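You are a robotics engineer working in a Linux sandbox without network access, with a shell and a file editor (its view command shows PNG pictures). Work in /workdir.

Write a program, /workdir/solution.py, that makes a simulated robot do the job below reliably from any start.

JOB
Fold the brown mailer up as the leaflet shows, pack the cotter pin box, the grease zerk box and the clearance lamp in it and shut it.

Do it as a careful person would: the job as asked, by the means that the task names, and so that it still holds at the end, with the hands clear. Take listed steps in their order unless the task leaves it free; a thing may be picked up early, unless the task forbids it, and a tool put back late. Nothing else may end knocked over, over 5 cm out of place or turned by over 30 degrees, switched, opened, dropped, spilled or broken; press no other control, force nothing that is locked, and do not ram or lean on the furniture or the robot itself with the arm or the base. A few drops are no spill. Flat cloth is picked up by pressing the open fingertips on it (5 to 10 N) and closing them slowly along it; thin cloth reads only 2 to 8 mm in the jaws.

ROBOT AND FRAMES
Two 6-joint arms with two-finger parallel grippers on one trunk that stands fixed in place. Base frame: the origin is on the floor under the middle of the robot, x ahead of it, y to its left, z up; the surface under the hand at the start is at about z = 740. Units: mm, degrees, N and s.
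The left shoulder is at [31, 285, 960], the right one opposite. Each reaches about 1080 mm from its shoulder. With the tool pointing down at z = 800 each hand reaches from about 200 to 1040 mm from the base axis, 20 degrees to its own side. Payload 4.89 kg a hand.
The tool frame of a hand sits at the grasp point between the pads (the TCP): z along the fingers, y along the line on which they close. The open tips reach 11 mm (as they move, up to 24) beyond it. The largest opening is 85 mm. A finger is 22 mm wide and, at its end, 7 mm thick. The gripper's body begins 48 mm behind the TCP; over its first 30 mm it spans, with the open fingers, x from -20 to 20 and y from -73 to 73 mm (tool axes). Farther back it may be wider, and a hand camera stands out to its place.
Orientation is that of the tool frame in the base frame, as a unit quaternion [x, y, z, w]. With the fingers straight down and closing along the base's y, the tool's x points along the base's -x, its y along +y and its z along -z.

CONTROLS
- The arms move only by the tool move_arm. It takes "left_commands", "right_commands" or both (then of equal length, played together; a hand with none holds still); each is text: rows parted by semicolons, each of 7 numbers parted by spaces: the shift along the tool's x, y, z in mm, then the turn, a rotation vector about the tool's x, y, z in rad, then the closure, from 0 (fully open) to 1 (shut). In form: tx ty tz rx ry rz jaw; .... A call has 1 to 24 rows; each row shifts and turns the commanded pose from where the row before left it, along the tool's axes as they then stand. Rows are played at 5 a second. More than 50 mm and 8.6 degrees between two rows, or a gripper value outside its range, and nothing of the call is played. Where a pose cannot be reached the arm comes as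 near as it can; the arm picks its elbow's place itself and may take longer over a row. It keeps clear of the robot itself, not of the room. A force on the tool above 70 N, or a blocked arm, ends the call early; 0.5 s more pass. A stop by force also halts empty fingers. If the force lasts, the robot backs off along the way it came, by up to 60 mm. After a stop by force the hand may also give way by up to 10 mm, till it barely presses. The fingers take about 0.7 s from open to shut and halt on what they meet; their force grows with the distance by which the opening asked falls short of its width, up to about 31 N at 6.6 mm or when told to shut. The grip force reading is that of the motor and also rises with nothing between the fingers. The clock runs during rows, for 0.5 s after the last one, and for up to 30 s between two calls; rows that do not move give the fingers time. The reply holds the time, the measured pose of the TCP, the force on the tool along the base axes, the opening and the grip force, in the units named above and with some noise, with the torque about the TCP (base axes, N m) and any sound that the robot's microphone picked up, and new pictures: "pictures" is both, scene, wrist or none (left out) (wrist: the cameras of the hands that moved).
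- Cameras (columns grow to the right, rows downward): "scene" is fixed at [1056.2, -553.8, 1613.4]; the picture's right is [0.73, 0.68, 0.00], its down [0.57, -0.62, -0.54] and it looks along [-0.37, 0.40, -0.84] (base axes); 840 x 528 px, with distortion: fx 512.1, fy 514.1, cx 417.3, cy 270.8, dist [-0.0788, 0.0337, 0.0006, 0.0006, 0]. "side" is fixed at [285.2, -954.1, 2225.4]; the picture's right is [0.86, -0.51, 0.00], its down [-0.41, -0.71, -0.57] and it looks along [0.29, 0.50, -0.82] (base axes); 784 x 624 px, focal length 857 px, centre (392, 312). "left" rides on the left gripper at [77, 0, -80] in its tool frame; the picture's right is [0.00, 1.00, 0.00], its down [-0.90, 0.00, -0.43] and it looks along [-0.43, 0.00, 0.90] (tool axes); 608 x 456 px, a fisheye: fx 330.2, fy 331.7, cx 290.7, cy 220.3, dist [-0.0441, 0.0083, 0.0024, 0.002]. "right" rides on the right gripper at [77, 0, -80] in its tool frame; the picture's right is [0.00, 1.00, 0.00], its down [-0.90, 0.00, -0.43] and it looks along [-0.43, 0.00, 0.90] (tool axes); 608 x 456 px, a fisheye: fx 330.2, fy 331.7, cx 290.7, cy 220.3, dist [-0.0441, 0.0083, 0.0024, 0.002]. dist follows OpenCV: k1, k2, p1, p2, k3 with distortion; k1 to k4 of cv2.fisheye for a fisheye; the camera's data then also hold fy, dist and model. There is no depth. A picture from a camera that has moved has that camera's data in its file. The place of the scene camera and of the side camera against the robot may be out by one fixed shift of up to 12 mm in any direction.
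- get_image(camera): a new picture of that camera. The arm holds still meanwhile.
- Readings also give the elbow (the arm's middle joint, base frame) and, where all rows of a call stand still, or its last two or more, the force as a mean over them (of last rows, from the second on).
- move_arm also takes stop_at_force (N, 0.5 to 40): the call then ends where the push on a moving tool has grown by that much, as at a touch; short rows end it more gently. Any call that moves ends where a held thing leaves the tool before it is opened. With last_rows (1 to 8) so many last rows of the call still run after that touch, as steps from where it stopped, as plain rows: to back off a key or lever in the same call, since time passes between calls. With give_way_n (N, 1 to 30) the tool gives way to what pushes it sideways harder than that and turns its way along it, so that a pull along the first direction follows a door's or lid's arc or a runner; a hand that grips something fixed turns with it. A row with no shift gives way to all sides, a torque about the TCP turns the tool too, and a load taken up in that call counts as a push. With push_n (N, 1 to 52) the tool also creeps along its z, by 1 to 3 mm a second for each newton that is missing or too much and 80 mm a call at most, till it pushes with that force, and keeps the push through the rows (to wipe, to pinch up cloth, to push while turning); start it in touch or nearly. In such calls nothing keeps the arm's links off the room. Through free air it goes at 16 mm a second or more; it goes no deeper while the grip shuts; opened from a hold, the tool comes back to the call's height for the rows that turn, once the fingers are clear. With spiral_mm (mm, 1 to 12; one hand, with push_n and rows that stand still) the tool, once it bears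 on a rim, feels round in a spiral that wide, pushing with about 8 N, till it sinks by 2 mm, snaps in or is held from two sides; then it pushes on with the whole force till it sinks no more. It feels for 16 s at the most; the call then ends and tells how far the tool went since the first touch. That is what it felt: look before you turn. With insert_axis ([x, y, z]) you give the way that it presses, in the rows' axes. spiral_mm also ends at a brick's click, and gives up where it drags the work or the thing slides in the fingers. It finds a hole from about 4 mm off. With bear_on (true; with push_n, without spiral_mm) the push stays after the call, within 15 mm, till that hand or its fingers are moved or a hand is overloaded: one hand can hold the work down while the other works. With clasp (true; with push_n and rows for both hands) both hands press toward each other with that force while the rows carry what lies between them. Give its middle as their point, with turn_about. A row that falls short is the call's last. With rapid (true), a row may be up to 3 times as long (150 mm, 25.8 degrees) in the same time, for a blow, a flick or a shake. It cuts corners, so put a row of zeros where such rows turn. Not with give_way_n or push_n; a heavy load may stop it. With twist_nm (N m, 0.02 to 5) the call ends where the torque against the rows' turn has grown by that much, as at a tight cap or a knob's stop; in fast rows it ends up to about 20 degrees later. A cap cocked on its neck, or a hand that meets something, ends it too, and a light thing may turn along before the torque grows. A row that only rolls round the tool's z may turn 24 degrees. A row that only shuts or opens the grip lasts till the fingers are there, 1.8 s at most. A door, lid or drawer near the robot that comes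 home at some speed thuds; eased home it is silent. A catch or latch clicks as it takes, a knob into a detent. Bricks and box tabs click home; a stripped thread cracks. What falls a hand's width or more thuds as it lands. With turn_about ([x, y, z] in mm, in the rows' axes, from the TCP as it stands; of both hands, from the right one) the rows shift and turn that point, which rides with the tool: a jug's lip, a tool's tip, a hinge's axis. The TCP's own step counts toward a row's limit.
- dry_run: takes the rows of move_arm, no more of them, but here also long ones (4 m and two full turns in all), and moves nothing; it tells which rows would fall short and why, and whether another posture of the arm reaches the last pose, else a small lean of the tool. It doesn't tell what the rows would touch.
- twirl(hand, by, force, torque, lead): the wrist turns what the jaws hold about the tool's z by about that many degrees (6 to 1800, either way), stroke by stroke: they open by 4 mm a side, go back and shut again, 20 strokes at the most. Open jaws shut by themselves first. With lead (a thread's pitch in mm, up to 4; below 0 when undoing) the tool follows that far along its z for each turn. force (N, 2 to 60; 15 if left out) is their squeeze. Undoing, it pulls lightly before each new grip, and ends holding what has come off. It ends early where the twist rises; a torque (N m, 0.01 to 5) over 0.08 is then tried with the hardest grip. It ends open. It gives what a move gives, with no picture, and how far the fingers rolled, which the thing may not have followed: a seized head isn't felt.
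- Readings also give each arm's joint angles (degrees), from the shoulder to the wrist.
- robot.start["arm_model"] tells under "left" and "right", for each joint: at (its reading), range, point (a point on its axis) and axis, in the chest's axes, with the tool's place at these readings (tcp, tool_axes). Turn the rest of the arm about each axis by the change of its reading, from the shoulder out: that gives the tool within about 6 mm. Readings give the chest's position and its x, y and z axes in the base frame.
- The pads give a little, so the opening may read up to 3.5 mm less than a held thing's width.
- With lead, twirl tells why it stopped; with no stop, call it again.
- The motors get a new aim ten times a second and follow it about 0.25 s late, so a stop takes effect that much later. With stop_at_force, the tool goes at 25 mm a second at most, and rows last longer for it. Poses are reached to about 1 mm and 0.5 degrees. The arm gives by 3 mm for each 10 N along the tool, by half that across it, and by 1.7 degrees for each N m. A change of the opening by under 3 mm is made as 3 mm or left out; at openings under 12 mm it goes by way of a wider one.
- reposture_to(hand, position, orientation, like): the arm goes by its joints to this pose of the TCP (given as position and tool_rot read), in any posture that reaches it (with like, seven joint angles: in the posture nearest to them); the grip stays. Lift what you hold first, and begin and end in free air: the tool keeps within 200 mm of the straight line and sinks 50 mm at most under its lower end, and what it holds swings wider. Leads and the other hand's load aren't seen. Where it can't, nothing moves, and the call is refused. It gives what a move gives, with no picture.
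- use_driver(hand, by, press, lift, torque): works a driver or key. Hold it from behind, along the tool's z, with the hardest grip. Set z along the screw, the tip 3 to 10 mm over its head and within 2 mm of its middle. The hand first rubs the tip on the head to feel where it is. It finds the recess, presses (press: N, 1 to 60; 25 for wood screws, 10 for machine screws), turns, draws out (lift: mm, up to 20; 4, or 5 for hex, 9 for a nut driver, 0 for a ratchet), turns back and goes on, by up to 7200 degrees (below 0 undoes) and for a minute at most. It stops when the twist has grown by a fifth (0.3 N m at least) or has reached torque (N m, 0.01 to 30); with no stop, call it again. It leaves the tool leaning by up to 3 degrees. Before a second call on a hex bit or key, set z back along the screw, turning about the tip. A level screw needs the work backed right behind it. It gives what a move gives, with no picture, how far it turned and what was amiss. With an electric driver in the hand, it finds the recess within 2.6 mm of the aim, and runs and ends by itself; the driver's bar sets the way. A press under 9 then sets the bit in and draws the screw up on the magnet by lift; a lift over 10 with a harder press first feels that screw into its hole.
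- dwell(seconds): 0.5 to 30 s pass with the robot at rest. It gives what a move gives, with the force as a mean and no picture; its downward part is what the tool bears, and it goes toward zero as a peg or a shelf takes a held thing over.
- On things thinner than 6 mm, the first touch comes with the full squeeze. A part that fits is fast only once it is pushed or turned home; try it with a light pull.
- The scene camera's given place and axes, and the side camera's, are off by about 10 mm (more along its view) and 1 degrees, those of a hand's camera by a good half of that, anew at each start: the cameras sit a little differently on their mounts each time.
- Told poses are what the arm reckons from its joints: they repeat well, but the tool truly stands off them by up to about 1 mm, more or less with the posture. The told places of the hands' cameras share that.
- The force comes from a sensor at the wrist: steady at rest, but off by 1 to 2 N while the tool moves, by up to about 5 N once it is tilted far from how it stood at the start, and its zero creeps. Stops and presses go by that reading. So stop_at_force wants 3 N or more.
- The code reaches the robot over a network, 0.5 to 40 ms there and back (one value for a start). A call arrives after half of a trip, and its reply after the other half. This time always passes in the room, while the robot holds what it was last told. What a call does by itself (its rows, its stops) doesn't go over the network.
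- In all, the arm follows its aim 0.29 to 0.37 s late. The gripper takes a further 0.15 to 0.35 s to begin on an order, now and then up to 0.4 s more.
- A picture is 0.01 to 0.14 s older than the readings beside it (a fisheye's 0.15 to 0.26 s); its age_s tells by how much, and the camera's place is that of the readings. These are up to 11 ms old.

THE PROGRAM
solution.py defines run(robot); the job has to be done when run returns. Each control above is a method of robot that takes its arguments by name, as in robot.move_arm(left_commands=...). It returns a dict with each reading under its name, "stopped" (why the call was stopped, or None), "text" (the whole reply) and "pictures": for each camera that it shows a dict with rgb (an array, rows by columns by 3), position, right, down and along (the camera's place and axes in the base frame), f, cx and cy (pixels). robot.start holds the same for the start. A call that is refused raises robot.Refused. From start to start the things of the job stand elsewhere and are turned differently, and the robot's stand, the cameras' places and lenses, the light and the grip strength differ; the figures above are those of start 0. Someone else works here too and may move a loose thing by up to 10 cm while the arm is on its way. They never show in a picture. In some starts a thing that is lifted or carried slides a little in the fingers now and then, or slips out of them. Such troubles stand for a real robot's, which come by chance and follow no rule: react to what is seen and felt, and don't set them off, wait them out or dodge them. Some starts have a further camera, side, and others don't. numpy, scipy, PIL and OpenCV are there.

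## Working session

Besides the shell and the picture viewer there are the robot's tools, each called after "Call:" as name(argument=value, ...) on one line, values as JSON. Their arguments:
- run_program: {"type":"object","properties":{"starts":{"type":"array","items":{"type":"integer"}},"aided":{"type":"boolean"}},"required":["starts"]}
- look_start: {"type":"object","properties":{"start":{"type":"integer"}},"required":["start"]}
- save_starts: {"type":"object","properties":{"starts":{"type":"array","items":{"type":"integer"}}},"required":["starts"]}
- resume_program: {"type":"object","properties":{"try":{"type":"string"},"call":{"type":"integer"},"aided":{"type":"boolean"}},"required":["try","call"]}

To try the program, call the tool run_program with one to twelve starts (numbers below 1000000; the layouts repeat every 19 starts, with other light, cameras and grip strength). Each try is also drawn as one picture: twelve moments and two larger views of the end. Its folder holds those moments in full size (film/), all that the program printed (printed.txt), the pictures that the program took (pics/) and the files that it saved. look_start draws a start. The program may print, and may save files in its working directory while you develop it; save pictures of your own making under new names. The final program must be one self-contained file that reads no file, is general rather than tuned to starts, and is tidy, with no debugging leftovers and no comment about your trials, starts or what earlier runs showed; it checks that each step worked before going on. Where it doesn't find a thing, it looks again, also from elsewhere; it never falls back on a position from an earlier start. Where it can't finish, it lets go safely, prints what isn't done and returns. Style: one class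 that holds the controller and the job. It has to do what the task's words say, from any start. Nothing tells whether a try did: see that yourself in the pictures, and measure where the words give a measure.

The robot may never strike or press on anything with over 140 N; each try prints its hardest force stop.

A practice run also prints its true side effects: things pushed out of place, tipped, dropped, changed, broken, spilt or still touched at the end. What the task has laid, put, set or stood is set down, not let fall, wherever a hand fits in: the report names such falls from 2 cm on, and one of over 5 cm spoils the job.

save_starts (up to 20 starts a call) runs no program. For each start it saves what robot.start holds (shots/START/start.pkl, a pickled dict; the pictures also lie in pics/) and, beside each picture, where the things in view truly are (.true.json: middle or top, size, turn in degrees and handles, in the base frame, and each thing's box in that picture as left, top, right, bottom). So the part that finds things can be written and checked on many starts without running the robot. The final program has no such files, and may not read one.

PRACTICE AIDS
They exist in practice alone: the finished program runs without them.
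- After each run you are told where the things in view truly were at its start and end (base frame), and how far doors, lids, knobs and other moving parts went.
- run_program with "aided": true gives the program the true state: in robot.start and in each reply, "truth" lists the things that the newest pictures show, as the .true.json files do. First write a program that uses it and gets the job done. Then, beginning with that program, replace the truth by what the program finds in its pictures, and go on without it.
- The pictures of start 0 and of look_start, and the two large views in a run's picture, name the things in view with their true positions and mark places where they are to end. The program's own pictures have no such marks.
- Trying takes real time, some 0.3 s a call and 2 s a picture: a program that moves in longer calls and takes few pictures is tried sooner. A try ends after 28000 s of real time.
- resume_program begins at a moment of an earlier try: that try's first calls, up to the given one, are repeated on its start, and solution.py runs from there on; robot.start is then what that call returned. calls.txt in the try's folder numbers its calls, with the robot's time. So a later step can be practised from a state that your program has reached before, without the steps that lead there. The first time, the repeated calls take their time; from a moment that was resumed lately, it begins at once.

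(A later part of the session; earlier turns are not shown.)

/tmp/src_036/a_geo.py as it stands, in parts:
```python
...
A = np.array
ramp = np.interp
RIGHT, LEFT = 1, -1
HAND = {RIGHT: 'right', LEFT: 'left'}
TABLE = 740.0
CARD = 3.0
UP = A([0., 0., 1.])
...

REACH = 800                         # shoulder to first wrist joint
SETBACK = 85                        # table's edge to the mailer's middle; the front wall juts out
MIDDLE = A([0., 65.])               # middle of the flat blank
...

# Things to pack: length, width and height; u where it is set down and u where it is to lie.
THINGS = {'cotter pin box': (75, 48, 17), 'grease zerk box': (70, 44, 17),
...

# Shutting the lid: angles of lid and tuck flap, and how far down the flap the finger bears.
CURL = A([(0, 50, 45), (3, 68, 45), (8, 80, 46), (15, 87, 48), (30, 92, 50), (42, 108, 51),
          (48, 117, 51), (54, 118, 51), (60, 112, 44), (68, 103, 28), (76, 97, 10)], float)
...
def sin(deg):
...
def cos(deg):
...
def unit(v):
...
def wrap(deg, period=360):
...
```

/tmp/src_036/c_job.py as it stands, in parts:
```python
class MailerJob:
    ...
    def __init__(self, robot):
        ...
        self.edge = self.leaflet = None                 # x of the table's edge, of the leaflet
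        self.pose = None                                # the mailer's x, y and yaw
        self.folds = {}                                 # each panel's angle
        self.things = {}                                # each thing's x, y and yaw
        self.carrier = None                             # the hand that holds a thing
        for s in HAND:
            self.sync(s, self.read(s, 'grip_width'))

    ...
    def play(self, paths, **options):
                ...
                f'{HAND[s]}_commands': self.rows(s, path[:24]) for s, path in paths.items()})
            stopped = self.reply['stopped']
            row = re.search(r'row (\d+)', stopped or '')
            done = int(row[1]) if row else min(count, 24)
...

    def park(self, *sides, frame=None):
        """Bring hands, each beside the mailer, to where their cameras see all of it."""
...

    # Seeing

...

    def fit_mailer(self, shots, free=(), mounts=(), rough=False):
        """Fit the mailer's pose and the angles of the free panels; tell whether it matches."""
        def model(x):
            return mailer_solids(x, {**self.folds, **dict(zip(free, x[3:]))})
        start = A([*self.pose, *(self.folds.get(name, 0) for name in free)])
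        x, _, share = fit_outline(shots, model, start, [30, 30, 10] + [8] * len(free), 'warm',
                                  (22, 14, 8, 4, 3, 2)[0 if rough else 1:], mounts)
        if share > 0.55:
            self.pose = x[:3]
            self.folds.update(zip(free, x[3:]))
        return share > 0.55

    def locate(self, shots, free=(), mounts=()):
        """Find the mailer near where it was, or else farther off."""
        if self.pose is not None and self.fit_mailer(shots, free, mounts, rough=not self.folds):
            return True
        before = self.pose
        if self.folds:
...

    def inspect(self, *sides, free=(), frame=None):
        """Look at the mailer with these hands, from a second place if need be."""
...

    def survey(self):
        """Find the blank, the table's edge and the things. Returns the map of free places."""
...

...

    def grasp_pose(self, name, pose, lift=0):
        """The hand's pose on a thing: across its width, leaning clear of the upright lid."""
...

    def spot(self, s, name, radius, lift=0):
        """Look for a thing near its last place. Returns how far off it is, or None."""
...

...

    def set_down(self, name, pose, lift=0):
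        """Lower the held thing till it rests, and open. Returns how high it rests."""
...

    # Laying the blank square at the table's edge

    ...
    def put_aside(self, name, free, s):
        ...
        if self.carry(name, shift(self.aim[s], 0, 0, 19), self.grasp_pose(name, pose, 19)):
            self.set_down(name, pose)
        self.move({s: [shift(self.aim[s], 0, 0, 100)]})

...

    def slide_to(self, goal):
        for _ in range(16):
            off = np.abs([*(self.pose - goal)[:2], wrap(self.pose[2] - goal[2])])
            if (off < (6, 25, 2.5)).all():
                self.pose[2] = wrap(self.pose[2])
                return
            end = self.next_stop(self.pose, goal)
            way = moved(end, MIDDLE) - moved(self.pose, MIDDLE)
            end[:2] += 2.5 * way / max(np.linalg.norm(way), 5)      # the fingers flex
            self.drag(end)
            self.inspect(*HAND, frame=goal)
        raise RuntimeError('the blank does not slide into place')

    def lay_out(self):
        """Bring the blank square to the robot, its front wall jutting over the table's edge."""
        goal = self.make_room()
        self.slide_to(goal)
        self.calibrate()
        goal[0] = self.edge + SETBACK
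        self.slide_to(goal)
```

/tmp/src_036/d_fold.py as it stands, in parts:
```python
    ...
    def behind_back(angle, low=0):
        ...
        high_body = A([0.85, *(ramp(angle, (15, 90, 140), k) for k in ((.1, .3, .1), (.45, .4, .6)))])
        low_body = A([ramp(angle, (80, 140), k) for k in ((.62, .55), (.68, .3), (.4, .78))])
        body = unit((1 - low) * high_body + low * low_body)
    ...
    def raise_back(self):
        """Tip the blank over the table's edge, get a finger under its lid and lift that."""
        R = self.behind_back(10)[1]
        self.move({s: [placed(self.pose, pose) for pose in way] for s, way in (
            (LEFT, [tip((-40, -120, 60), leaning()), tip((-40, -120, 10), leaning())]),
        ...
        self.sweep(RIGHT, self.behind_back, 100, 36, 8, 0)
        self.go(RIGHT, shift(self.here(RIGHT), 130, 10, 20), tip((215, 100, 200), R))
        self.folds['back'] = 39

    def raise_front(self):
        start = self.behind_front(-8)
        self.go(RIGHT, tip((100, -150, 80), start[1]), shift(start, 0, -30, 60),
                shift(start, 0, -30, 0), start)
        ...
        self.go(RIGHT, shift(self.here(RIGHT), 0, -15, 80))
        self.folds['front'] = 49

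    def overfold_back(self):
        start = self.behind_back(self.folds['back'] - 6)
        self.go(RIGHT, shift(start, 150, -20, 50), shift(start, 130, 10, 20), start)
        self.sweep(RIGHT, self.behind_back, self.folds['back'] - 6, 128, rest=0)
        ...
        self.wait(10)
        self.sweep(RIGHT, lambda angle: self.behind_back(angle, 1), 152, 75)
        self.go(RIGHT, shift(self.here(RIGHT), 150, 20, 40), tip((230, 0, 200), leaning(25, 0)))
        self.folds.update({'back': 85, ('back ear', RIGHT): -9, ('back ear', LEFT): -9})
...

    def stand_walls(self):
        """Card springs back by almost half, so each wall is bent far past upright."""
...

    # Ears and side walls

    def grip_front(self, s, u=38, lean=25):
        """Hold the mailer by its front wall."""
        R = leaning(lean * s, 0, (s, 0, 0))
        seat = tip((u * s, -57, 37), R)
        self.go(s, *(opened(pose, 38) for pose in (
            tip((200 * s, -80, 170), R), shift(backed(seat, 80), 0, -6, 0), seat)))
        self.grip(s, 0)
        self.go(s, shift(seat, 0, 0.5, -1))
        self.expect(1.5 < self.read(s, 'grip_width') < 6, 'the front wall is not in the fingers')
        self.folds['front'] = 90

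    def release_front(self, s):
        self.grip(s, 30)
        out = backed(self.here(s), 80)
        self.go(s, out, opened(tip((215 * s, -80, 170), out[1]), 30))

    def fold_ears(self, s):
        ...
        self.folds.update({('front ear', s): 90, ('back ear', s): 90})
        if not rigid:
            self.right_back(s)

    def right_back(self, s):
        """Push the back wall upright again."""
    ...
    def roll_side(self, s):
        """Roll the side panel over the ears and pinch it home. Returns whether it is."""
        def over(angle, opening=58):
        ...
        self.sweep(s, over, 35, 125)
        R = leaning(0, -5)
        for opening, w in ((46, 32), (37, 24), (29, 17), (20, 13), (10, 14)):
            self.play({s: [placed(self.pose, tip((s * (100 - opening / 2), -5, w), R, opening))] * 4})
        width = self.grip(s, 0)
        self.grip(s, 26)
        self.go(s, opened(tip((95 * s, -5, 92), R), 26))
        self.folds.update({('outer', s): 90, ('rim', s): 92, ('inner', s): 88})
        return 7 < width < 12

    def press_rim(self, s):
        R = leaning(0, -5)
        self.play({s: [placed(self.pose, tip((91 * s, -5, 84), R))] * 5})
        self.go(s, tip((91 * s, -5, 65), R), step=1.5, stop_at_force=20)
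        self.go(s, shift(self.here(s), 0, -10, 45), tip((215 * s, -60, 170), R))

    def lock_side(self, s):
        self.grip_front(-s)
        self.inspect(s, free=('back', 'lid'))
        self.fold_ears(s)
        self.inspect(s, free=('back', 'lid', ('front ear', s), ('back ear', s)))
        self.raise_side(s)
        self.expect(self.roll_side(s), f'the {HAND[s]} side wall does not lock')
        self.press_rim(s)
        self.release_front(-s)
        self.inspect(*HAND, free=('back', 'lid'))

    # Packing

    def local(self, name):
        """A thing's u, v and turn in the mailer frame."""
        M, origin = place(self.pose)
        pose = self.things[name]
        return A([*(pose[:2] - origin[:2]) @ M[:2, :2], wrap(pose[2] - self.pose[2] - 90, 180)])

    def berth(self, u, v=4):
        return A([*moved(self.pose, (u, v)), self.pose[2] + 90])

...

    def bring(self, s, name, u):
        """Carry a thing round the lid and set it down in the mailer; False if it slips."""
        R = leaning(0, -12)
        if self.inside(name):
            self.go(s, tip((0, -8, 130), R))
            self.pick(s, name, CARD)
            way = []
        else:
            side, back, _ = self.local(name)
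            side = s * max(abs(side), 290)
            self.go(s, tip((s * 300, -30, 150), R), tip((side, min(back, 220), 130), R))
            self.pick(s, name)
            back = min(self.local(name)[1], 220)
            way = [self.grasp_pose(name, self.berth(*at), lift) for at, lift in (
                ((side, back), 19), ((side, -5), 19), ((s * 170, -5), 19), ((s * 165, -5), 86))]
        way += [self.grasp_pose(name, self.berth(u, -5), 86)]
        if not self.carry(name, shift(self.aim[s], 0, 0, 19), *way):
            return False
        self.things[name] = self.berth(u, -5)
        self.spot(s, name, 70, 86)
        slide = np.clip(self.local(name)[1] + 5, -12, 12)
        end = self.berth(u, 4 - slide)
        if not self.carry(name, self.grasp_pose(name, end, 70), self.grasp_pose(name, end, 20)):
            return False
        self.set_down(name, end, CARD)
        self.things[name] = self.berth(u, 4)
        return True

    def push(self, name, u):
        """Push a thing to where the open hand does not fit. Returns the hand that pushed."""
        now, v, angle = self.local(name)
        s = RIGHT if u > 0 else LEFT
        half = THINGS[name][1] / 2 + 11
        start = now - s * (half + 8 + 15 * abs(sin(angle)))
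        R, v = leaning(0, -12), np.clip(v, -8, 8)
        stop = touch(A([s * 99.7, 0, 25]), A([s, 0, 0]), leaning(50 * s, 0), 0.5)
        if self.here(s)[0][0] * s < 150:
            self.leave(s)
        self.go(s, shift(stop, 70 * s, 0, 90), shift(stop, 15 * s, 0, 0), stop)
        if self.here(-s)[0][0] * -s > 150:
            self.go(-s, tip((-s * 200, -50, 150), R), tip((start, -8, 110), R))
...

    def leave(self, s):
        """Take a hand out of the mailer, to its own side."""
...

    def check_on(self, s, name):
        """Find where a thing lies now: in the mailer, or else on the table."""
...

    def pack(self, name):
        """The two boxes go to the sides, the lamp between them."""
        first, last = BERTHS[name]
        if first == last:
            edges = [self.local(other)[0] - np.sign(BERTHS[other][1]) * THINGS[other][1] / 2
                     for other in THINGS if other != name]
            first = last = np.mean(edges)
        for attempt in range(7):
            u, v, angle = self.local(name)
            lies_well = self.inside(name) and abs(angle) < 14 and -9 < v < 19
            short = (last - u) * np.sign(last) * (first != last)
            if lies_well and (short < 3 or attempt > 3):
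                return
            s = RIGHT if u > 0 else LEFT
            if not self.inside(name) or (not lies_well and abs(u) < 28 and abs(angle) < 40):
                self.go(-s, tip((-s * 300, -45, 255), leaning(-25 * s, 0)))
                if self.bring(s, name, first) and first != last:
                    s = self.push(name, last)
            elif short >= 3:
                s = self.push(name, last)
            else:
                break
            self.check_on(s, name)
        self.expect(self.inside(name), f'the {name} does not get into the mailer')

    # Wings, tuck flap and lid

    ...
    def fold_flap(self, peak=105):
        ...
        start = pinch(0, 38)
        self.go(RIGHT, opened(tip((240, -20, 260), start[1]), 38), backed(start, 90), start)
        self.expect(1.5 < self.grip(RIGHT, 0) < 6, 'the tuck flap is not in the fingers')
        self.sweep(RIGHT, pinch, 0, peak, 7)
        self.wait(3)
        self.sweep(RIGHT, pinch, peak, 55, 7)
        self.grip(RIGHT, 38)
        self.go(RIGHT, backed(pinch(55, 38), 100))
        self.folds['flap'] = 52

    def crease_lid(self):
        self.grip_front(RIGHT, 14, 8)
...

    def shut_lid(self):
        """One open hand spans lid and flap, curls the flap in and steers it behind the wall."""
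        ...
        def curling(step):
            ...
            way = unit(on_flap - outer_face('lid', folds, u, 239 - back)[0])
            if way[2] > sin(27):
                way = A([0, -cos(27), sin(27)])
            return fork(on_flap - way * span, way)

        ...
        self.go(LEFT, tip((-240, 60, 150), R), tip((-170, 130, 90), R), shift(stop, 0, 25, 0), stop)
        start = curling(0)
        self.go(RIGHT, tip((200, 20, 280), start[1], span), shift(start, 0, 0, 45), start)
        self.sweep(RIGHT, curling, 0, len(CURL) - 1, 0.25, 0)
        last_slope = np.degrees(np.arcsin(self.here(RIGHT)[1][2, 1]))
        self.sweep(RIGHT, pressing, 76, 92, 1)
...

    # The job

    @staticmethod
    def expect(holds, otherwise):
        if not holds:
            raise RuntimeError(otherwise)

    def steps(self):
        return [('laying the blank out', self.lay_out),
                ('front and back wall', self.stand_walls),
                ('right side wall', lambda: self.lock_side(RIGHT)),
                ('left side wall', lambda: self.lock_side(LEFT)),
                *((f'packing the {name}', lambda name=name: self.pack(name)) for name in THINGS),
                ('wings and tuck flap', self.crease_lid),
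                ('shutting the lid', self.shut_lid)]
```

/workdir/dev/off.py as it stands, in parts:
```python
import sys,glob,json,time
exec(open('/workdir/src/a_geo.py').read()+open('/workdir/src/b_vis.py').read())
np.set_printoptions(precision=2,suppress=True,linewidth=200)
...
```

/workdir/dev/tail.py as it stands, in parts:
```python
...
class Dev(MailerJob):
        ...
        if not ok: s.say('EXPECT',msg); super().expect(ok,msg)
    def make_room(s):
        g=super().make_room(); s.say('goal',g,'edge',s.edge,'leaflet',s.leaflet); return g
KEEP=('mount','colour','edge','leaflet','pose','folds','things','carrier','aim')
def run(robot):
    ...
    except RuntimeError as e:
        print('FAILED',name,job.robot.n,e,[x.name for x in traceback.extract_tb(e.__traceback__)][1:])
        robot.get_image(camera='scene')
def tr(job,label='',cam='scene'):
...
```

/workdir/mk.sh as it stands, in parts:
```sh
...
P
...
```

```bash
cd /workdir; cat > dev/ed.py <<'E'
def sub(f,a,b):
    f='/workdir/src/'+f; t=open(f).read(); assert t.count(a)==1,(f,a,t.count(a)); open(f,'w').write(t.replace(a,b))
def between(f,a,b,new):
    f='/workdir/src/'+f; t=open(f).read(); assert t.count(a)==1,(f,a,t.count(a)); i=t.index(a); j=t.index(b,i) if b else len(t); open(f,'w').write(t[:i]+new+t[j:])
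E
cd dev; python3 - <<'E'
from ed import *
between('a_geo.py','# Things to pack','# Shutting the lid','''# Things to pack: length, width and height; the u of their place, and their tilt on the way in.
THINGS = {'cotter pin box': (75, 48, 17), 'grease zerk box': (70, 44, 17),
          'clearance lamp': (70, 30, 16)}
BERTHS = {'cotter pin box': (-52, -24), 'grease zerk box': (54, 24), 'clearance lamp': (2, 0)}

''')
sub('c_job.py','''        self.pose = None                                # the mailer's x, y and yaw
''','''        self.pose = self.goal = None                    # the mailer's x, y and yaw
''')
sub('c_job.py','''        self.carrier = None                             # the hand that holds a thing
''','''        self.carrier = None                             # the hand that holds a thing
        self.clicked = False                            # whether tabs were heard to go home
''')
sub('c_job.py','''            stopped = self.reply['stopped']
''','''            self.clicked |= bool(re.search('heard:.*click', self.reply['text']))
            stopped = self.reply['stopped']
''')
between('c_job.py','    def park(','    # Seeing','''    def park(self, *sides, frame=None, v=-45):
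        """Bring hands, each beside the mailer, to where their cameras see all of it."""
        frame = self.pose if frame is None else frame
        self.move({s: [placed(frame, tip((s * 215, v, 255), leaning(25 * s, (v + 45) / 4)))]
                   for s in sides})

''')
between('c_job.py','    def fit_mailer','    def locate','''    def fit_mailer(self, shots, free=(), mounts=(), rough=False):
        """Fit the mailer's pose and the angles of the free panels; tell whether it matches."""
        folds = dict(self.folds)
        for name in free:
            folds[name] = scan_fold(shots, self.pose, folds, name)

        def model(x):
            return mailer_solids(x, {**folds, **dict(zip(free, x[3:]))})
        start = A([*self.pose, *(folds[name] for name in free)])
        x, _, share = fit_outline(shots, model, start, [30, 30, 10] + [8] * len(free), 'warm',
                                  (22, 14, 8, 4, 3, 2)[0 if rough else 1:], mounts)
        if share > 0.55:
            self.pose = x[:3]
            self.folds.update(zip(free, x[3:]))
        return share > 0.55

''')
between('c_job.py','    def inspect','    def survey','''    def inspect(self, *sides, free=(), **where):
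        """Look at the mailer with these hands, from a second place if need be."""
        self.park(*sides, **where)
        if self.locate(self.look(*sides), free):
            return
        self.move({s: [shift(self.aim[s], -40, -s * 40, 90)] for s in sides})
        self.expect(self.locate(self.look(*sides), free), 'the mailer does not look as it should')

    @staticmethod
    def expect(holds, otherwise):
        if not holds:
            raise RuntimeError(otherwise)

    def persist(self, action, least):
        """Repeat an action, which ends with a look, till each panel shows its least angle."""
        for _ in range(3):
            action()
            short = [name for name, angle in least.items() if self.folds[name] < angle]
            if not short:
                return
        name = short[0] if isinstance(short[0], str) else f'{HAND[short[0][1]]} {short[0][0]}'
        raise RuntimeError(f'the {name} panel does not stay folded')

''')
between('c_job.py','    def grasp_pose','    def spot','''    def grasp_pose(self, name, pose, lift=0, tilt=0):
        """The hand's pose on a thing: across its width, leaning clear of the upright lid.

        With tilt, the thing stands on one of its lower edges.
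        """
        width = THINGS[name][1]
        p, R, _ = tip((0, 0, 7 if BERTHS[name][1] else 5), leaning(0, -12), width)
        Q, edge = turn((0, -1, 0), tilt), A([-np.sign(tilt) * width / 2, 0, 0])
        return placed((*pose[:2], pose[2] - 90), (edge + Q @ (p - edge) + lift * UP, Q @ R, width))

''')
between('c_job.py','    def set_down','    # Laying the blank','''    def lower(self, name, pose, lift=0, tilt=0):
        """Lower the held thing till it rests. Returns how far above lift that is."""
        s = self.carrier
        end = opened(self.grasp_pose(name, pose, lift - 3, tilt), self.aim[s][2])
        self.move({s: [end]}, step=2, stop_at_force=3)
        self.things[name] = A(pose, float)
        return self.aim[s][0][2] - end[0][2] - 3

    def release(self, name):
        s, self.carrier = self.carrier, None
        self.grip(s, THINGS[name][1] + 5)
        self.move({s: [shift(self.aim[s], 0, 0, 30)]})

''')
sub('c_job.py','''            self.set_down(name, pose)
''','''            self.lower(name, pose)
            self.release(name)
''')
between('c_job.py','    def slide_to',None,'''    def slide_to(self, goal):
        for _ in range(16):
            off = np.abs([*(self.pose - goal)[:2], wrap(self.pose[2] - goal[2])])
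            if (off < (6, 25, 2.5)).all():
                self.pose[2] = wrap(self.pose[2])
                return
            end = self.next_stop(self.pose, goal)
            way = moved(end, MIDDLE) - moved(self.pose, MIDDLE)
            end[:2] += 2.5 * way / max(np.linalg.norm(way), 5)      # the fingers flex
            self.drag(end)
            self.inspect(*HAND, frame=goal)
        raise RuntimeError('the blank does not slide into place')

    def lay_out(self):
        """Bring the blank square to the robot, its front wall jutting over the table's edge."""
        self.goal = self.make_room()
        self.slide_to(self.goal)
        self.calibrate()
        self.goal[0] = self.edge + SETBACK
''')
sub('d_fold.py','''        R = self.behind_back(10)[1]
''','''        self.slide_to(self.goal)
        R = self.behind_back(10)[1]
''')
sub('d_fold.py','''        self.folds['back'] = 39
''','''        self.folds['back'] = 39
        self.inspect(RIGHT, free=('back', 'lid'))
        if self.folds['back'] < 25:
            self.let_up(LEFT)
''')
sub('d_fold.py','''        self.folds['front'] = 49
''','''        self.folds['front'] = 49
        self.inspect(RIGHT, free=('front',))
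''')
between('d_fold.py','    def stand_walls','    # Ears and side','''    def overfold_walls(self):
        """Card springs back by almost half, so each wall is bent far past upright."""
        self.hold_down(LEFT, -190, 0, leaning(-30, 0), 40)
        if self.folds['back'] < 78:
            self.overfold_back()
        if self.folds['front'] < 78:
            self.overfold_front()
        self.let_up(LEFT)
        self.inspect(*HAND, free=('front', 'back', 'lid'))

    def stand_walls(self):
        self.persist(self.raise_back, {'back': 25})
        self.persist(self.raise_front, {'front': 25})
        self.let_up(LEFT)
        self.persist(self.overfold_walls, {'back': 78, 'front': 78})

''')
between('d_fold.py','    def grip_front','    def release_front','''    def grip_front(self, s, u=38, lean=25):
        """Hold the mailer by its front wall."""
        R = leaning(lean * s, 0, (s, 0, 0))
        seat = tip((u * s, -57, 37), R)
        for _ in range(3):
            self.go(s, *(opened(pose, 38) for pose in (
                tip((200 * s, -80, 170), R), shift(backed(seat, 80), 0, -6, 0), seat)))
            if 1.5 < self.grip(s, 0) < 6:
                self.go(s, shift(seat, 0, 0.5, -1))
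                self.folds['front'] = 90
                return
            self.release_front(s)
            self.inspect(*HAND, free=('front',))
        raise RuntimeError('the front wall is not in the fingers')

''')
sub('d_fold.py','''        if not rigid:
            self.right_back(s)
''','''        if not rigid:
            self.right_back(s)
        self.inspect(s, free=('back', 'lid', ('front ear', s), ('back ear', s)), v=55)
''')
sub('d_fold.py','''        """Roll the side panel over the ears and pinch it home. Returns whether it is."""''','''        """Roll the side panel over the ears, pinch it and press its tabs home with the palm."""''')
between('d_fold.py','''        R = leaning(0, -5)
        for opening, w in''','    # Packing','''        R = leaning(0, -5)
        self.clicked = False
        for opening, w in ((46, 32), (37, 24), (29, 17), (20, 14)):
            self.play({s: [placed(self.pose, tip((s * (100 - opening / 2), -5, w), R, opening))] * 4})
        for _ in range(3):
            self.play({s: [placed(self.pose, tip((95 * s, -5, 14), R))] * 6})
            self.grip(s, 11)
            self.go(s, opened(tip((95 * s, -5, -8), R), 11), step=1.5, stop_at_force=22)
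            self.play({s: [self.aim[s]] * 3})
            if self.clicked:
                break
            self.go(s, opened(tip((92 * s, -5, 14), R), 16))
        self.grip(s, 26)
        self.go(s, opened(tip((95 * s, -5, 92), R), 26))
        self.folds.update({('outer', s): 90, ('rim', s): 92, ('inner', s): 88})

    def press_rim(self, s):
        R = leaning(0, -5)
        self.play({s: [placed(self.pose, tip((91 * s, -5, 84), R))] * 5})
        self.go(s, tip((91 * s, -5, 65), R), step=1.5, stop_at_force=20)
        self.go(s, shift(self.here(s), 0, -10, 45), tip((215 * s, -60, 170), R))

    def lock_side(self, s):
        def close():
            self.raise_side(s)
            self.roll_side(s)
            self.press_rim(s)
            self.inspect(s, free=('back', 'lid', ('outer', s)))
        self.grip_front(-s)
        self.inspect(s, free=('back', 'lid'))
        self.persist(lambda: self.fold_ears(s), {('front ear', s): 70, ('back ear', s): 70})
        self.persist(close, {('outer', s): 80})
        self.release_front(-s)
        self.inspect(*HAND, free=('back', 'lid'))

''')
between('d_fold.py','    def bring','    def leave','''    def bring(self, s, name, u):
        """Carry a thing round the lid and set it down in the mailer, unless it slips.

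        Beside a wall there is room for the hand only if it tilts the thing.
        """
        R, tilt = leaning(0, -12), BERTHS[name][1]
        self.go(-s, tip((-s * 300, -45, 255), leaning(-25 * s, 0)))
        if self.inside(name):
            self.go(s, tip((0, -8, 130), R))
            self.pick(s, name, CARD)
            way = []
        else:
            side, back, _ = self.local(name)
            side = s * max(abs(side), 290)
            self.go(s, tip((s * 300, -30, 150), R), tip((side, min(back, 220), 130), R))
            self.pick(s, name)
            back = min(self.local(name)[1], 220)
            way = [self.grasp_pose(name, self.berth(*at), lift) for at, lift in (
                ((side, back), 19), ((side, -5), 19), ((s * 170, -5), 19), ((s * 165, -5), 86))]
        way += [self.grasp_pose(name, self.berth(0, -5), 86)]
        if not self.carry(name, shift(self.aim[s], 0, 0, 19), *way):
            return
        self.things[name] = self.berth(0, -5)
        self.spot(s, name, 70, 86)
        v = 4 - np.clip(self.local(name)[1] + 5, -12, 12)       # it may be held off its middle
        if not self.carry(name, self.grasp_pose(name, self.berth(u, v), 75, tilt)):
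            return
        for end in (self.berth(u + off, v) for off in (0, 3, -3, 6, -6)):
            if not self.carry(name, self.grasp_pose(name, end, 24, tilt)):
                return
            if self.lower(name, end, CARD, tilt) < 7:
                break
        self.release(name)

    def nudge(self, s, name, u):
        """Slide a thing in the mailer by a finger on its top, the other hand backing the wall."""
        now, v, _ = self.local(name)
        stop = touch(A([-s * 99.7, 0, 25]), A([-s, 0, 0]), leaning(-50 * s, 0), 0.5)
        start, end = (tip((at[0], at[1], CARD + THINGS[name][2] - 2.5), leaning(-at[0] / 3, -12))
                      for at in ((now, v), (u, 4)))
        self.go(-s, shift(stop, -70 * s, 0, 90), shift(stop, -15 * s, 0, 0), stop)
        self.go(s, shift(start, 0, 0, 100), shift(start, 0, 0, 35))
        self.go(s, shift(start, 0, 0, -3), step=3, stop_at_force=6)
        self.go(s, shift(end, 0, 0, self.here(s)[0][2] - start[0][2] - 1), step=8)
        self.go(s, shift(end, 0, 0, 40))
        self.go(-s, shift(stop, -15 * s, 0, 0), shift(stop, -130 * s, -20, 130))

''')
between('d_fold.py','    def leave','    def check_on','')
between('d_fold.py','    def pack(','    # Wings, tuck','''    def pack(self, name):
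        """The two boxes go to the sides, the lamp between them."""
        place_u, tilt = BERTHS[name]
        if not tilt:
            place_u = np.mean([self.local(other)[0] - np.sign(BERTHS[other][0]) * THINGS[other][1] / 2
                               for other in THINGS if other != name]).clip(-15, 15)
        for attempt in range(7):
            u, v, angle = self.local(name)
            s = RIGHT if u > 0 else LEFT
            square = abs(angle) < 14 or abs(angle) > 40 or attempt > 4
            if not self.inside(name):
                self.bring(s, name, place_u)
            elif square and abs(u - place_u) < 6 + 2 * attempt and -9 < v < 19:
                return
            elif abs(u) < 22 and abs(angle) < 40:
                self.bring(s, name, place_u)
            else:
                target = place_u if square else 0
                s = RIGHT if u > target else LEFT
                self.nudge(s, name, target)
            self.check_on(s, name)
        self.expect(self.inside(name), f'the {name} does not get into the mailer')

''')
between('d_fold.py','    def crease_lid','    def shut_lid','''    def crease_left(self):
        self.grip_front(RIGHT, 14, 8)
        self.fold_wing(LEFT)
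        self.release_front(RIGHT)
        self.inspect(*HAND, free=('lid', ('wing', LEFT)))

    def crease_right(self):
        self.grip_front(LEFT, 14, 8)
        if self.folds.get('flap', 0) < 35:
            self.fold_flap()
        if self.folds.get(('wing', RIGHT), 0) < 84:
            self.fold_wing(RIGHT)
        self.release_front(LEFT)
        self.inspect(*HAND, free=('lid', 'flap', ('wing', LEFT), ('wing', RIGHT)))

    def crease_lid(self):
        self.persist(self.crease_left, {('wing', LEFT): 84})
        self.persist(self.crease_right, {'flap': 35, ('wing', RIGHT): 84})

''')
sub('d_fold.py','''        self.go(RIGHT, opened(tip((240, -20, 260), start[1]), 38), backed(start, 90), start)
        self.expect(1.5 < self.grip(RIGHT, 0) < 6, 'the tuck flap is not in the fingers')
        self.sweep(RIGHT, pinch, 0, peak, 7)
        self.wait(3)
        self.sweep(RIGHT, pinch, peak, 55, 7)
        self.grip(RIGHT, 38)
        self.go(RIGHT, backed(pinch(55, 38), 100))
        self.folds['flap'] = 52
''','''        self.go(RIGHT, opened(tip((240, -20, 260), start[1]), 38), backed(start, 90), start)
        if 1.5 < self.grip(RIGHT, 0) < 6:
            self.sweep(RIGHT, pinch, 0, peak, 7)
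            self.wait(3)
            self.sweep(RIGHT, pinch, peak, 55, 7)
            self.folds['flap'] = 52
        self.grip(RIGHT, 38)
        self.go(RIGHT, backed(self.here(RIGHT), 100))
''')
sub('d_fold.py','''        start = curling(0)
        self.go(RIGHT, tip((200, 20, 280), start[1], span), shift(start, 0, 0, 45), start)
        self.sweep(RIGHT, curling, 0, len(CURL) - 1, 0.25, 0)
''','''        first = min(ramp(self.folds['lid'] - 4, CURL[:, 0], range(len(CURL))), len(CURL) - 2)
        start = curling(first)
        self.go(RIGHT, tip((200, 20, 280), start[1], span), shift(start, 0, 0, 45), start)
        self.sweep(RIGHT, curling, first, len(CURL) - 1, 0.25, 0)
''')
between('d_fold.py','    # The job',None,'''    # The job

    def steps(self):
        return [('laying the blank out', self.lay_out),
                ('front and back wall', self.stand_walls),
                ('right side wall', lambda: self.lock_side(RIGHT)),
                ('left side wall', lambda: self.lock_side(LEFT)),
                *((f'packing the {name}', lambda name=name: self.pack(name)) for name in THINGS),
                ('wings and tuck flap', self.crease_lid),
                ('shutting the lid', lambda: self.persist(self.shut_lid, {'lid': 86}))]

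    def let_go(self, s):
        """Set down what a hand holds, open it and draw it back."""
        self.wait(0.5)
        self.sync(s)
        if self.carrier == s:
            down = TABLE + 25 - self.aim[s][0][2]
            self.move({s: [shift(self.aim[s], 0, 0, down)]}, step=4, stop_at_force=4)
            self.carrier = None
        self.grip(s, self.read(s, 'grip_width') + 12)
        away = backed(self.aim[s], 90)
        self.move({s: [away, shift(away, -40, -s * 60, 60)]}, step=20)

    def run(self):
        steps = self.steps()
        try:
            while steps:
                steps[0][1]()
                del steps[0]
            print('The mailer is folded, packed and shut.')
        except (RuntimeError, self.robot.Refused) as trouble:
            print(f'Stopped: {trouble}. Not done: ' + ', '.join(name for name, _ in steps) + '.')
            for s in HAND:
                try:
                    self.let_go(s)
                except (RuntimeError, self.robot.Refused) as trouble:
                    print(f'The {HAND[s]} hand is not clear: {trouble}.')


def run(robot):
    MailerJob(robot).run()
''')
E
cd ..; sed -i "s/KEEP=('mount',/KEEP=('goal','mount',/" dev/tail.py
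cat > dev/fake.py <<'E'
import sys,pickle,glob,itertools
exec(''.join(open(f).read() for f in sorted(glob.glob('/workdir/src/*.py'))))
import traceback
st=pickle.load(open(glob.glob('/workdir/shots/*/start.pkl')[0],'rb'))
class Rb: start=st
class Fake(MailerJob):
    def play(s,paths,**o):
        for h,path in paths.items():
            for pose in path:
                if not path: continue
                model=st['arm_model'][HAND[h]]; shoulder=A(st['chest position'])+model['point'][0]
                arm=pose[0]-242*pose[1][:,2]-shoulder
                heading=np.arctan2(arm[1],arm[0])-h*np.arcsin(134/max(np.hypot(*arm[:2]),134)); across=A([-np.sin(heading),np.cos(heading),0])
                arm+=100*unit(np.cross(across,pose[1][:,2]))-h*134*across
                k=[x.name for x in traceback.extract_stack() if x.name not in('play','move','go','sweep','<lambda>','grip','park','inspect','carry','lower','release','grip_front','release_front')][-1]+HAND[h][0]
                s.worst[k]=max(s.worst.get(k,0),np.linalg.norm(arm))
            if path: s.aim[h]=path[-1]
        s.clicked=True
        return 'stop_at_force' in o
    def read(s,h,w): return 3 if w=='grip_width' and hasattr(s,'worst') else 20 if w=='finger_force' else super().read(h,w)
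    def wait(s,t): pass
    def sync(s,h,o=None):
        if not hasattr(s,'worst'): super().sync(h,o)
    def look(s,*a): return []
    def locate(s,shots,free=(),mounts=()):
        for k in free: s.folds.setdefault(k,0)
        return True
    def spot(s,*a): return 0
    def pick(s,h,name,lift=0): s.move({h:[s.grasp_pose(name,s.things[name],85)]}); s.carrier=h
    def check_on(s,h,name):
        p=s.things[name]; super().check_on(h,name); s.things[name]=p
if __name__=='__main__':
  for x,y in itertools.product((560,610,655),(-95,-50,0,30,75)):
    j=Fake(Rb); j.worst={}; j.pose=A([x,y,-88.]); j.goal=j.pose.copy(); j.edge=x-85
    j.things={'cotter pin box':A([x+50,y+330,0]),'grease zerk box':A([x+200,y+330,0]),'clearance lamp':A([x+50,y-330,0])}
    j.calibrate()
    for n,f in j.steps()[1:]: f()
    print(x,y,' '.join('%s %.0f'%(k,v) for k,v in j.worst.items() if v>770))
E
python3 dev/fake.py
```

```text
560 -95 
560 -50 
560 0 
560 30 shut_lidr 774
560 75 shut_lidr 799
610 -95 raise_backr 772 overfold_backr 794
610 -50 overfold_backr 793 shut_lidr 776
610 0 overfold_backr 794 shut_lidr 799
610 30 overfold_backr 795 shut_lidr 813
610 75 overfold_backr 803 shut_lidr 837
655 -95 raise_backr 816 overfold_backr 839 fold_earsr 782 right_backr 808 fold_wingr 781 shut_lidr 796
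655 -50 raise_backr 809 overfold_backr 838 fold_earsr 776 right_backr 803 fold_wingr 775 shut_lidr 814
655 0 raise_backr 803 overfold_backr 839 fold_earsr 773 right_backr 800 fold_wingr 771 shut_lidr 835
655 30 raise_backr 802 overfold_backr 840 fold_earsr 772 right_backr 799 shut_lidr 850
655 75 raise_backr 805 overfold_backr 847 fold_earsr 773 right_backr 805 shut_lidr 872
```

```bash
cd /workdir; ls shots dev; python3 - <<'E'
import pickle,glob,json,numpy as np
for f in sorted(glob.glob('shots/*/start.pkl'),key=lambda f:int(f.split('/')[1])):
    st=pickle.load(open(f,'rb')); T={}
    for g in glob.glob(f.replace('start.pkl','pics/*.true.json')):
        d=json.load(open(g))
        for t in (d if isinstance(d,list) else d.get('things',[])): T[t['name']]=t
    print(f.split('/')[1],st['chest position'],np.round(st['arm_model']['right']['point'][0]),*[(k[:5],[int(x) for x in T[k]['centre'][:2]],int(T[k]['yaw'])) for k in ('brown mailer','cotter pin box','grease zerk box','clearance lamp') if k in T])
E
grep -h "goal" runs/03*/log.txt; cat dev/t7.py | head -30
```

```text
dev:
arm.py
cam.py
clr.py
e1.py
ed.py
fake.py
lib.py
mont.py
off.py
show.py
t1.py
t10.py
t2.py
t3.py
t4.py
t5.py
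t6.py
t7.py
t8.py
t9.py
tail.py

shots:
0
1
10
11
12
13
14
15
16
17
18
2
3
4
5
6
7
8
9
0 [-0.1, 0.0, 959.9] [  60. -420.    0.] ('brown', [724, -106], -109) ('cotte', [826, 193], 156) ('greas', [671, 125], -108) ('clear', [847, -507], 140)
1 [-0.1, -0.1, 959.9] [  60. -420.    0.] ('brown', [714, -47], -32) ('cotte', [735, 398], -164) ('greas', [878, 323], 158) ('clear', [712, -295], 44)
2 [-0.1, -0.1, 959.9] [  60. -420.    0.] ('brown', [676, 27], -56) ('cotte', [853, 310], -54) ('greas', [792, 478], -173) ('clear', [677, -259], -44)
3 [0.0, 0.1, 960.1] [  60. -420.    0.] ('brown', [793, -116], 158) ('cotte', [625, 197], 165) ('greas', [852, 198], -45) ('clear', [655, -458], -112)
4 [-0.1, 0.3, 960.0] [  60. -420.    0.] ('brown', [639, -29], -81) ('cotte', [892, 146], -66) ('greas', [618, 348], -170) ('clear', [780, -389], 103)
5 [0.1, -0.1, 960.0] [  60. -420.    0.] ('brown', [809, 108], 149) ('cotte', [682, 420], -31) ('greas', [953, 337], -37) ('clear', [779, -241], -29)
6 [-0.0, 0.1, 960.1] [  60. -420.    0.] ('brown', [601, 14], -109) ('cotte', [846, 347], 67) ('greas', [563, 270], 14) ('clear', [763, -427], 5)
7 [-0.0, -0.0, 960.1] [  60. -420.    0.] ('brown', [622, 180], -63) ('cotte', [661, 526], -11) ('greas', [834, 540], -95) ('clear', [643, -226], -89)
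8 [-0.0, -0.0, 959.7] [  60. -420.    0.] ('brown', [711, -94], -41) ('cotte', [668, 356], 68) ('greas', [792, 332], 30) ('clear', [744, -331], 33)
9 [-0.1, -0.0, 960.0] [  60. -420.    0.] ('brown', [683, 23], -93) ('cotte', [894, 235], -47) ('greas', [662, 358], 2) ('clear', [660, -393], 71)
10 [0.1, 0.0, 960.1] [  60. -420.    0.] ('brown', [676, -34], -58) ('cotte', [632, 419], 43) ('greas', [666, 318], -17) ('clear', [771, -334], -173)
11 [0.1, 0.1, 959.9] [  60. -420.    0.] ('brown', [742, -81], -152) ('cotte', [663, 263], -18) ('greas', [752, 173], -8) ('clear', [635, -448], -149)
12 [0.1, -0.1, 959.9] [  60. -420.    0.] ('brown', [646, -113], -104) ('cotte', [819, 194], 29) ('greas', [777, 350], -176) ('clear', [792, -350], -95)
13 [-0.2, -0.0, 960.1] [  60. -420.    0.] ('brown', [697, 57], -131) ('cotte', [673, 342], -175) ('greas', [921, 350], -132) ('clear', [639, -263], 98)
14 [0.0, 0.1, 960.1] [  60. -420.    0.] ('brown', [703, -171], -50) ('cotte', [599, 398], 168) ('greas', [648, 206], -92) ('clear', [669, -431], 23)
15 [0.2, -0.0, 959.9] [  60. -420.    0.] ('brown', [672, 52], -64) ('cotte', [794, 530], -58) ('greas', [713, 303], 77) ('clear', [668, -198], -12)
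16 [-0.1, 0.1, 959.9] [  60. -420.    0.] ('brown', [655, 54], -89) ('cotte', [787, 277], 83) ('greas', [645, 369], -153) ('clear', [621, -373], 118)
17 [0.0, -0.0, 959.9] [  60. -420.    0.] ('brown', [701, -71], -111) ('cotte', [867, 188], 50) ('greas', [645, 184], -155) ('clear', [769, -443], 24)
18 [-0.1, -0.0, 960.0] [  60. -420.    0.] ('brown', [726, -74], -118) ('cotte', [757, 344], -49) ('greas', [652, 309], -47) ('clear', [762, -362], -118)
# goal [571.5 -70.  -90. ] edge 486.5 leaflet 1014.0
# goal [570.5 -70.  -90. ] edge 485.5 leaflet 1014.0
# goal [568.5 -70.  -90. ] edge 483.5 leaflet 1010.0
# goal [624.5 -70.  -90. ] edge 539.5 leaflet 1022.0
# goal [564.5  50.  -90. ] edge 479.5 leaflet 994.0
from off import *
import pickle
S=pickle.load(open('/workdir/shots/12/start.pkl','rb'))
def stretch(s,pose):
    sh=A(S['chest position'])+S['arm_model'][HAND[s]]['point'][0]
    arm=pose[0]-242*pose[1][:,2]-sh; h=np.arctan2(arm[1],arm[0])-s*np.arcsin(134/np.hypot(*arm[:2])); ac=A([-np.sin(h),np.cos(h),0])
    return round(np.linalg.norm(arm+100*unit(np.cross(ac,pose[1][:,2]))-s*134*ac))
print(wrist(10,0,0)[:,2],wrist(0,10,0)[:,2],wrist(0,0,75)[:,0])
for s in (1,-1):
  for an,D in (((-12,0,75*s),420),((0,0,75*s),400),((6,0,75*s),400),((0,18*s,0),320),((4,-8*s,-75*s),400),((15,-8*s,-75*s),400),((15,0,-75*s),380)):
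    print(s,an,D,[stretch(s,aimed(A([x,y,740]),wrist(*an),D)) for x in (620,715) for y in (-70,50)],aimed(A([620,0,740]),wrist(*an),D)[0])
```

```bash
cd /workdir; grep "^# " runs/036_start3/log.txt | sed -n 12,22p | cut -c1-120; grep overfold_back runs/036_start3/log.txt | cut -c1-120; cat dev/arm.py | head -40; head -c 1500 dev/t6.py
```

```text
# 65 loc ok [ 622.1  -53.3 -103.2] 0.87 err [ 2.1 -0.3 -0.2] 
# 72 loc ok [627.3 -69.5 -92.4] 0.89 err [ 2.3 -0.5 -0.4] 
# 98 loc ok [625.8 -68.3 -92. ] 0.90 err [0.8 0.7 0. ] 
# == 1 front and back wall call 98
# 115 loc ok [619.1 -61.9 -89.6] 0.92 err [ 0.1 -0.9  0.4] Fr53/52 Ba41/41 Li0/1
# 138 loc ok [624.1 -60.2 -88.8] 0.81 err [1.1 0.8 0.2] Fr89/? Ba85/? Li1/?
# == 2 right side wall call 138
# 144 loc ok [625.2 -60.1 -89. ] 0.84 err [1.2 0.9 0. ] Ba83/83 Li0/1
# 160 loc ok [624.7 -59.9 -89. ] 0.86 err [ 0.7  1.1 -0. ] Ba83/83 Li1/1 rfe90/90 rbe90/90
# 186 loc ok [625.6 -59.4 -88.8] 0.74 err [1.6 1.6 0.2] Ba84/? Li0/? ro90/51 rr92/47 ri88/63
# == 3 left side wall call 186
121 t199 stand_walls/overfold_back r [ 854.2 -139.8  846. ] F[4.1 1.6 1.2] w0.0 f35.3
122 t203 stand_walls/overfold_back r [ 569.1 -139.9  917.8] F[5.  1.4 1.6] w0.0 f35.3
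123 t206 stand_walls/overfold_back r [ 653.8 -126.2  811.2] F[5.3 0.3 3.7] w0.0 f35.4
124 t208 stand_walls/overfold_back r [ 638.1 -125.3  801.1] F[13.3  2.2 13.7] w0.0 f35.3
125 t218 overfold_back/wait 
126 t222 stand_walls/overfold_back r [ 718.2 -126.7  806.4] F[6.5 1.5 1.6] w0.0 f35.2
127 t226 stand_walls/overfold_back r [ 620.3 -301.9  961.6] F[ 2.  -0.1  0.2] w0.0 f35.7
import numpy as np, pickle
from scipy.spatial.transform import Rotation as Rot
A=np.array
S=pickle.load(open('/workdir/shots/12/start.pkl','rb'))
class Arm:
    def __init__(s,h,st=S):
        m=st['arm_model'][h]; k=[0,1,3,4,5,6]; s.h=h
        s.at=A(m['at'])[k]; s.rng=A(m['range'])[k]; s.pt=A(m['point'])[k]+A(st['chest position']); s.ax=A(m['axis'])[k]; s.ax/=np.linalg.norm(s.ax,axis=1)[:,None]
        s.tcp=A(m['tcp'])+A(st['chest position']); s.R=A(m['tool_axes']).T; s.q=s.at.copy()
    def fk(s,q):
        R=np.eye(3); t=np.zeros(3); P=[]; X=[]
        for i in range(6):
            P.append(R@s.pt[i]+t); X.append(R@s.ax[i])
            Q=Rot.from_rotvec(s.ax[i]*np.radians(q[i]-s.at[i])).as_matrix()
            t=t+R@(s.pt[i]-Q@s.pt[i]); R=R@Q
        return R@s.tcp+t,R@s.R,A(P),A(X)
    def ik(s,p,R,q=None):
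        q=(s.q if q is None else q).copy()
        for it in range(60):
            a,Q,P,X=s.fk(q); e=np.r_[(p-a)/200,Rot.from_matrix(R@Q.T).as_rotvec()]
            if np.linalg.norm(e)<1e-3: break
            J=np.vstack([np.cross(X,a-P).T/200,X.T]); dq=np.degrees(J.T@np.linalg.solve(J@J.T+1e-4*np.eye(6),e))
            q+=dq/max(1,abs(dq).max()/8)
        s.q=q; s.P=P; return q,np.linalg.norm(e)
    def to(s,p,R):
        a,Q,_,_=s.fk(s.q); w=Rot.from_matrix(Q.T@R).as_rotvec(); n=int(max(np.linalg.norm(p-a)/30,np.degrees(np.linalg.norm(w))/5))+1; out=[]
        for k in range(1,n+1): out.append(s.ik(a+(p-a)*k/n,Q@Rot.from_rotvec(w*k/n).as_matrix())[0])
        return A(out)
def seg(a,b,n=8): return a+(b-a)*np.linspace(0,1,n)[:,None]
def spheres(a):
    """rough envelope of the arm behind the gripper: (centres, radii)"""
    tcp,R,P,X=a.fk(a.q); y=X[3]*np.sign((P[4]-P[3])@X[3])
    fl=tcp-R[:,2]*142; w=tcp-R[:,2]*242
    parts=[(seg(P[2],P[3]),42),(seg(P[3]-y*45,P[4]),42),(seg(P[4]+(P[4]-w)*.2,w),42),(seg(w-R[:,2]*20,fl),42),(seg(P[1],P[2]+y*130),58)]
    return np.vstack([p for p,r in parts]),np.concatenate([[r]*len(p) for p,r in parts])
def gap(a,b):
    (P,r),(Q,s)=spheres(a),spheres(b)
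    return (np.linalg.norm(P[:,None]-Q,axis=-1)-r[:,None]-s).min()
def low(a):
    P,r=spheres(a); return (P[:,2]-r).min()-740
from off import *
import off; off.DEBUG=1
def truth(st):
    T={}
    for f in glob.glob(f'/workdir/shots/{st}/pics/*.true.json'):
        d=json.load(open(f)); d=d if isinstance(d,list) else d['things']
        T.update({t['name']:A([*t['centre'][:2],t['yaw']]) for t in d if 'centre' in t and 'yaw' in t})
    return T
for st in (3,4,8):
    S,fix,col=loadrun(f'/workdir/runs/033_start{st}'); t=time.time(); T=truth(st); S=S[:2]
    blob=largest_blob(table_map(S,'card')>.5); c=table_grid(MAP_X,MAP_Y)[blob][:,:2].mean(0)
    p=search_mailer(S,{},around(c,120,15),np.arange(0,360,6)); print(st,p,T['brown mailer'],time.time()-t)
    p,d,sh=fit_outline(S,lambda x:mailer_solids(x,{}),p,[30,30,10],reaches=(20,12,8,4,3),mounts=(1,-1)); print(p,sh,find_table_edge(S,0),[find_table_edge([s],0) for s in S],time.time()-t)
    for n in THINGS: print(n,find_thing(S,n,(750,0),700),T[n],time.time()-t)
```

```bash
cd /workdir; cat > dev/fake2.py <<'E'
import sys; sys.path.insert(0,'/workdir/dev')
from fake import *
def stretch(h,pose):
    model=st['arm_model'][HAND[h]]; shoulder=A(st['chest position'])+model['point'][0]
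    arm=pose[0]-242*pose[1][:,2]-shoulder
    heading=np.arctan2(arm[1],arm[0])-h*np.arcsin(134/max(np.hypot(*arm[:2]),134)); across=A([-np.sin(heading),np.cos(heading),0])
    return np.linalg.norm(arm+100*unit(np.cross(across,pose[1][:,2]))-h*134*across)
class F2(Fake):
    def play(s,paths,**o):
        for h,path in paths.items():
            v=[stretch(h,p) for p in path]
            if v and max(v)>LIM:
                fr=[x for x in traceback.extract_stack() if x.name not in('play','move','go','sweep','<lambda>')][-1]
                print(fr.name,fr.lineno,HAND[h],' '.join('%.0f'%x for x in v[::max(1,len(v)//14)]+v[-1:]))
        return super().play(paths,**o)
LIM=float(sys.argv[3]); x,y=float(sys.argv[1]),float(sys.argv[2])
j=F2(Rb); j.worst={}; j.pose=A([x,y,-88.]); j.goal=j.pose.copy(); j.edge=x-85
j.things={'cotter pin box':A([x+50,y+330,0]),'grease zerk box':A([x+200,y+330,0]),'clearance lamp':A([x+50,y-330,0])}
j.calibrate()
for n,f in j.steps()[1:]: f()
E
python3 dev/fake2.py 655 -30 790; cat > /tmp/edge.py <<'E'
import sys; sys.path.insert(0,'/workdir/dev')
from off import *
out=[]
for k in range(19):
    f=f'/workdir/shots/{k}/pics/000_scene'; p=json.load(open(f+'.json')); im=cv2.imread(f+'.png').astype(np.float32)
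    ax=np.column_stack([p[k] for k in ('right','down','along')]); xs=np.arange(400,700,2.); ys=np.arange(-640,-560,5.)
    g=table_grid(xs,ys).reshape(-1,3); q=(g-p['position'])@ax
    px=cv2.projectPoints(q,np.zeros(3),np.zeros(3),A([[p['f'],0,p['cx']],[0,p.get('fy',p['f']),p['cy']],[0,0,1.]]),A(p.get('dist',[0]*5),float))[0].reshape(len(xs),len(ys),2)
    v=sample(im,px).mean(1); d=np.abs(v[2:]-v[:-2]).sum(1); out.append(int(xs[1+np.argmax(d)]))
print(out)
E
python3 /tmp/edge.py
```

```text
raise_back 946 right 566 583 602 621 641 662 684 706 729 752 776 800 798 798 798 798
raise_back 950 right 796 794 792 791 790 790
raise_back 955 right 789 793 799 806 777 749 721 694 668 668
overfold_back 973 right 549 568 588 608 629 651 672 694 717 739 762 784 796 807 800 795 790 787 787
overfold_back 978 right 616 620 637 655 673 693 713 734 755 776 796 815 824 824 824 824
overfold_back 979 right 825 828 832 838 812 784 756 727 698 668 638 607 576 545 545
right_back 1069 right 474 507 539 572 604 636 666 696 724 751 777 801 797 795 793 793 793
shut_lid 1331 right 547 564 580 597 614 631 647 664 680 697 713 729 745 755 766 778 791 806 822 814 807 807
shut_lid 1332 right 802 794 786 778 770 761 724 675 634 609 596 593 585 573 564 561 565 576 590 607 615
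[540, 458, 626, 526, 634, 402, 488, 492, 402, 566, 562, 632, 402, 402, 496, 656, 490, 656, 402]
```

```bash
cd /workdir/dev; python3 - <<'E'
from ed import *
sub('d_fold.py','((.62, .55), (.68, .3), (.4, .78))','((.62, .55), (.58, .3), (.53, .78))')
sub('d_fold.py','152, 75)','152, 80)')
sub('d_fold.py','''shift(self.here(RIGHT), 150, 20, 40)''','''shift(self.here(RIGHT), 150, 14, 40)''')
sub('d_fold.py','''            if way[2] > sin(27):
                way = A([0, -cos(27), sin(27)])
''','''            steepest = ramp(step, (0, 3), (8, 27))
            if way[2] > sin(steepest):
                way = A([0, -cos(steepest), sin(steepest)])
''')
sub('a_geo.py','REACH = 800 ','REACH = 811 ')
E
cd ..; python3 dev/fake.py
```

```text
560 -95 
560 -50 
560 0 
560 30 
560 75 
610 -95 raise_backr 772 overfold_backr 773
610 -50 
610 0 
610 30 
610 75 shut_lidr 774
655 -95 raise_backr 816 overfold_backr 817 fold_earsr 782 right_backr 808 fold_wingr 781
655 -50 raise_backr 809 overfold_backr 810 fold_earsr 776 right_backr 803 fold_wingr 775
655 0 raise_backr 803 overfold_backr 805 fold_earsr 773 right_backr 800 fold_wingr 771 shut_lidr 770
655 30 raise_backr 802 overfold_backr 803 fold_earsr 772 right_backr 799 shut_lidr 785
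655 75 raise_backr 805 overfold_backr 802 fold_earsr 773 right_backr 805 shut_lidr 809
```

```bash
cd /workdir/dev; python3 - <<'E'
from ed import *
sub('d_fold.py','shift(self.here(RIGHT), 130, 10, 20)','shift(self.here(RIGHT), 130, 0, 10)')
sub('d_fold.py','shift(start, 130, 10, 20)','shift(start, 130, 0, 10)')
E
cd ..; python3 dev/fake.py | tail -5; python3 - <<'E'
t=open('dev/tail.py').read()
t=t.replace("""        print('FAILED',name,job.robot.n,e,[x.name for x in traceback.extract_tb(e.__traceback__)][1:])
""","""        print('FAILED',name,job.robot.n,e,[x.name for x in traceback.extract_tb(e.__traceback__)][1:])
""")
t=t.replace("""    def make_room(s):""","""    def lower(s,*a):
        h=super().lower(*a); s.say('%d lowered %.1f'%(s.robot.n,h)); return h
    def make_room(s):""")
open('dev/tail.py','w').write(t)
E
V=0 ./mk.sh
```

```text
655 -95 raise_backr 805 overfold_backr 806 fold_earsr 782 right_backr 808 fold_wingr 781
655 -50 raise_backr 801 overfold_backr 799 fold_earsr 776 right_backr 803 fold_wingr 775
655 0 raise_backr 799 overfold_backr 794 fold_earsr 773 right_backr 800 fold_wingr 771 shut_lidr 770
655 30 raise_backr 800 overfold_backr 792 fold_earsr 772 right_backr 799 shut_lidr 785
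655 75 raise_backr 805 overfold_backr 801 fold_earsr 773 right_backr 805 shut_lidr 809
```

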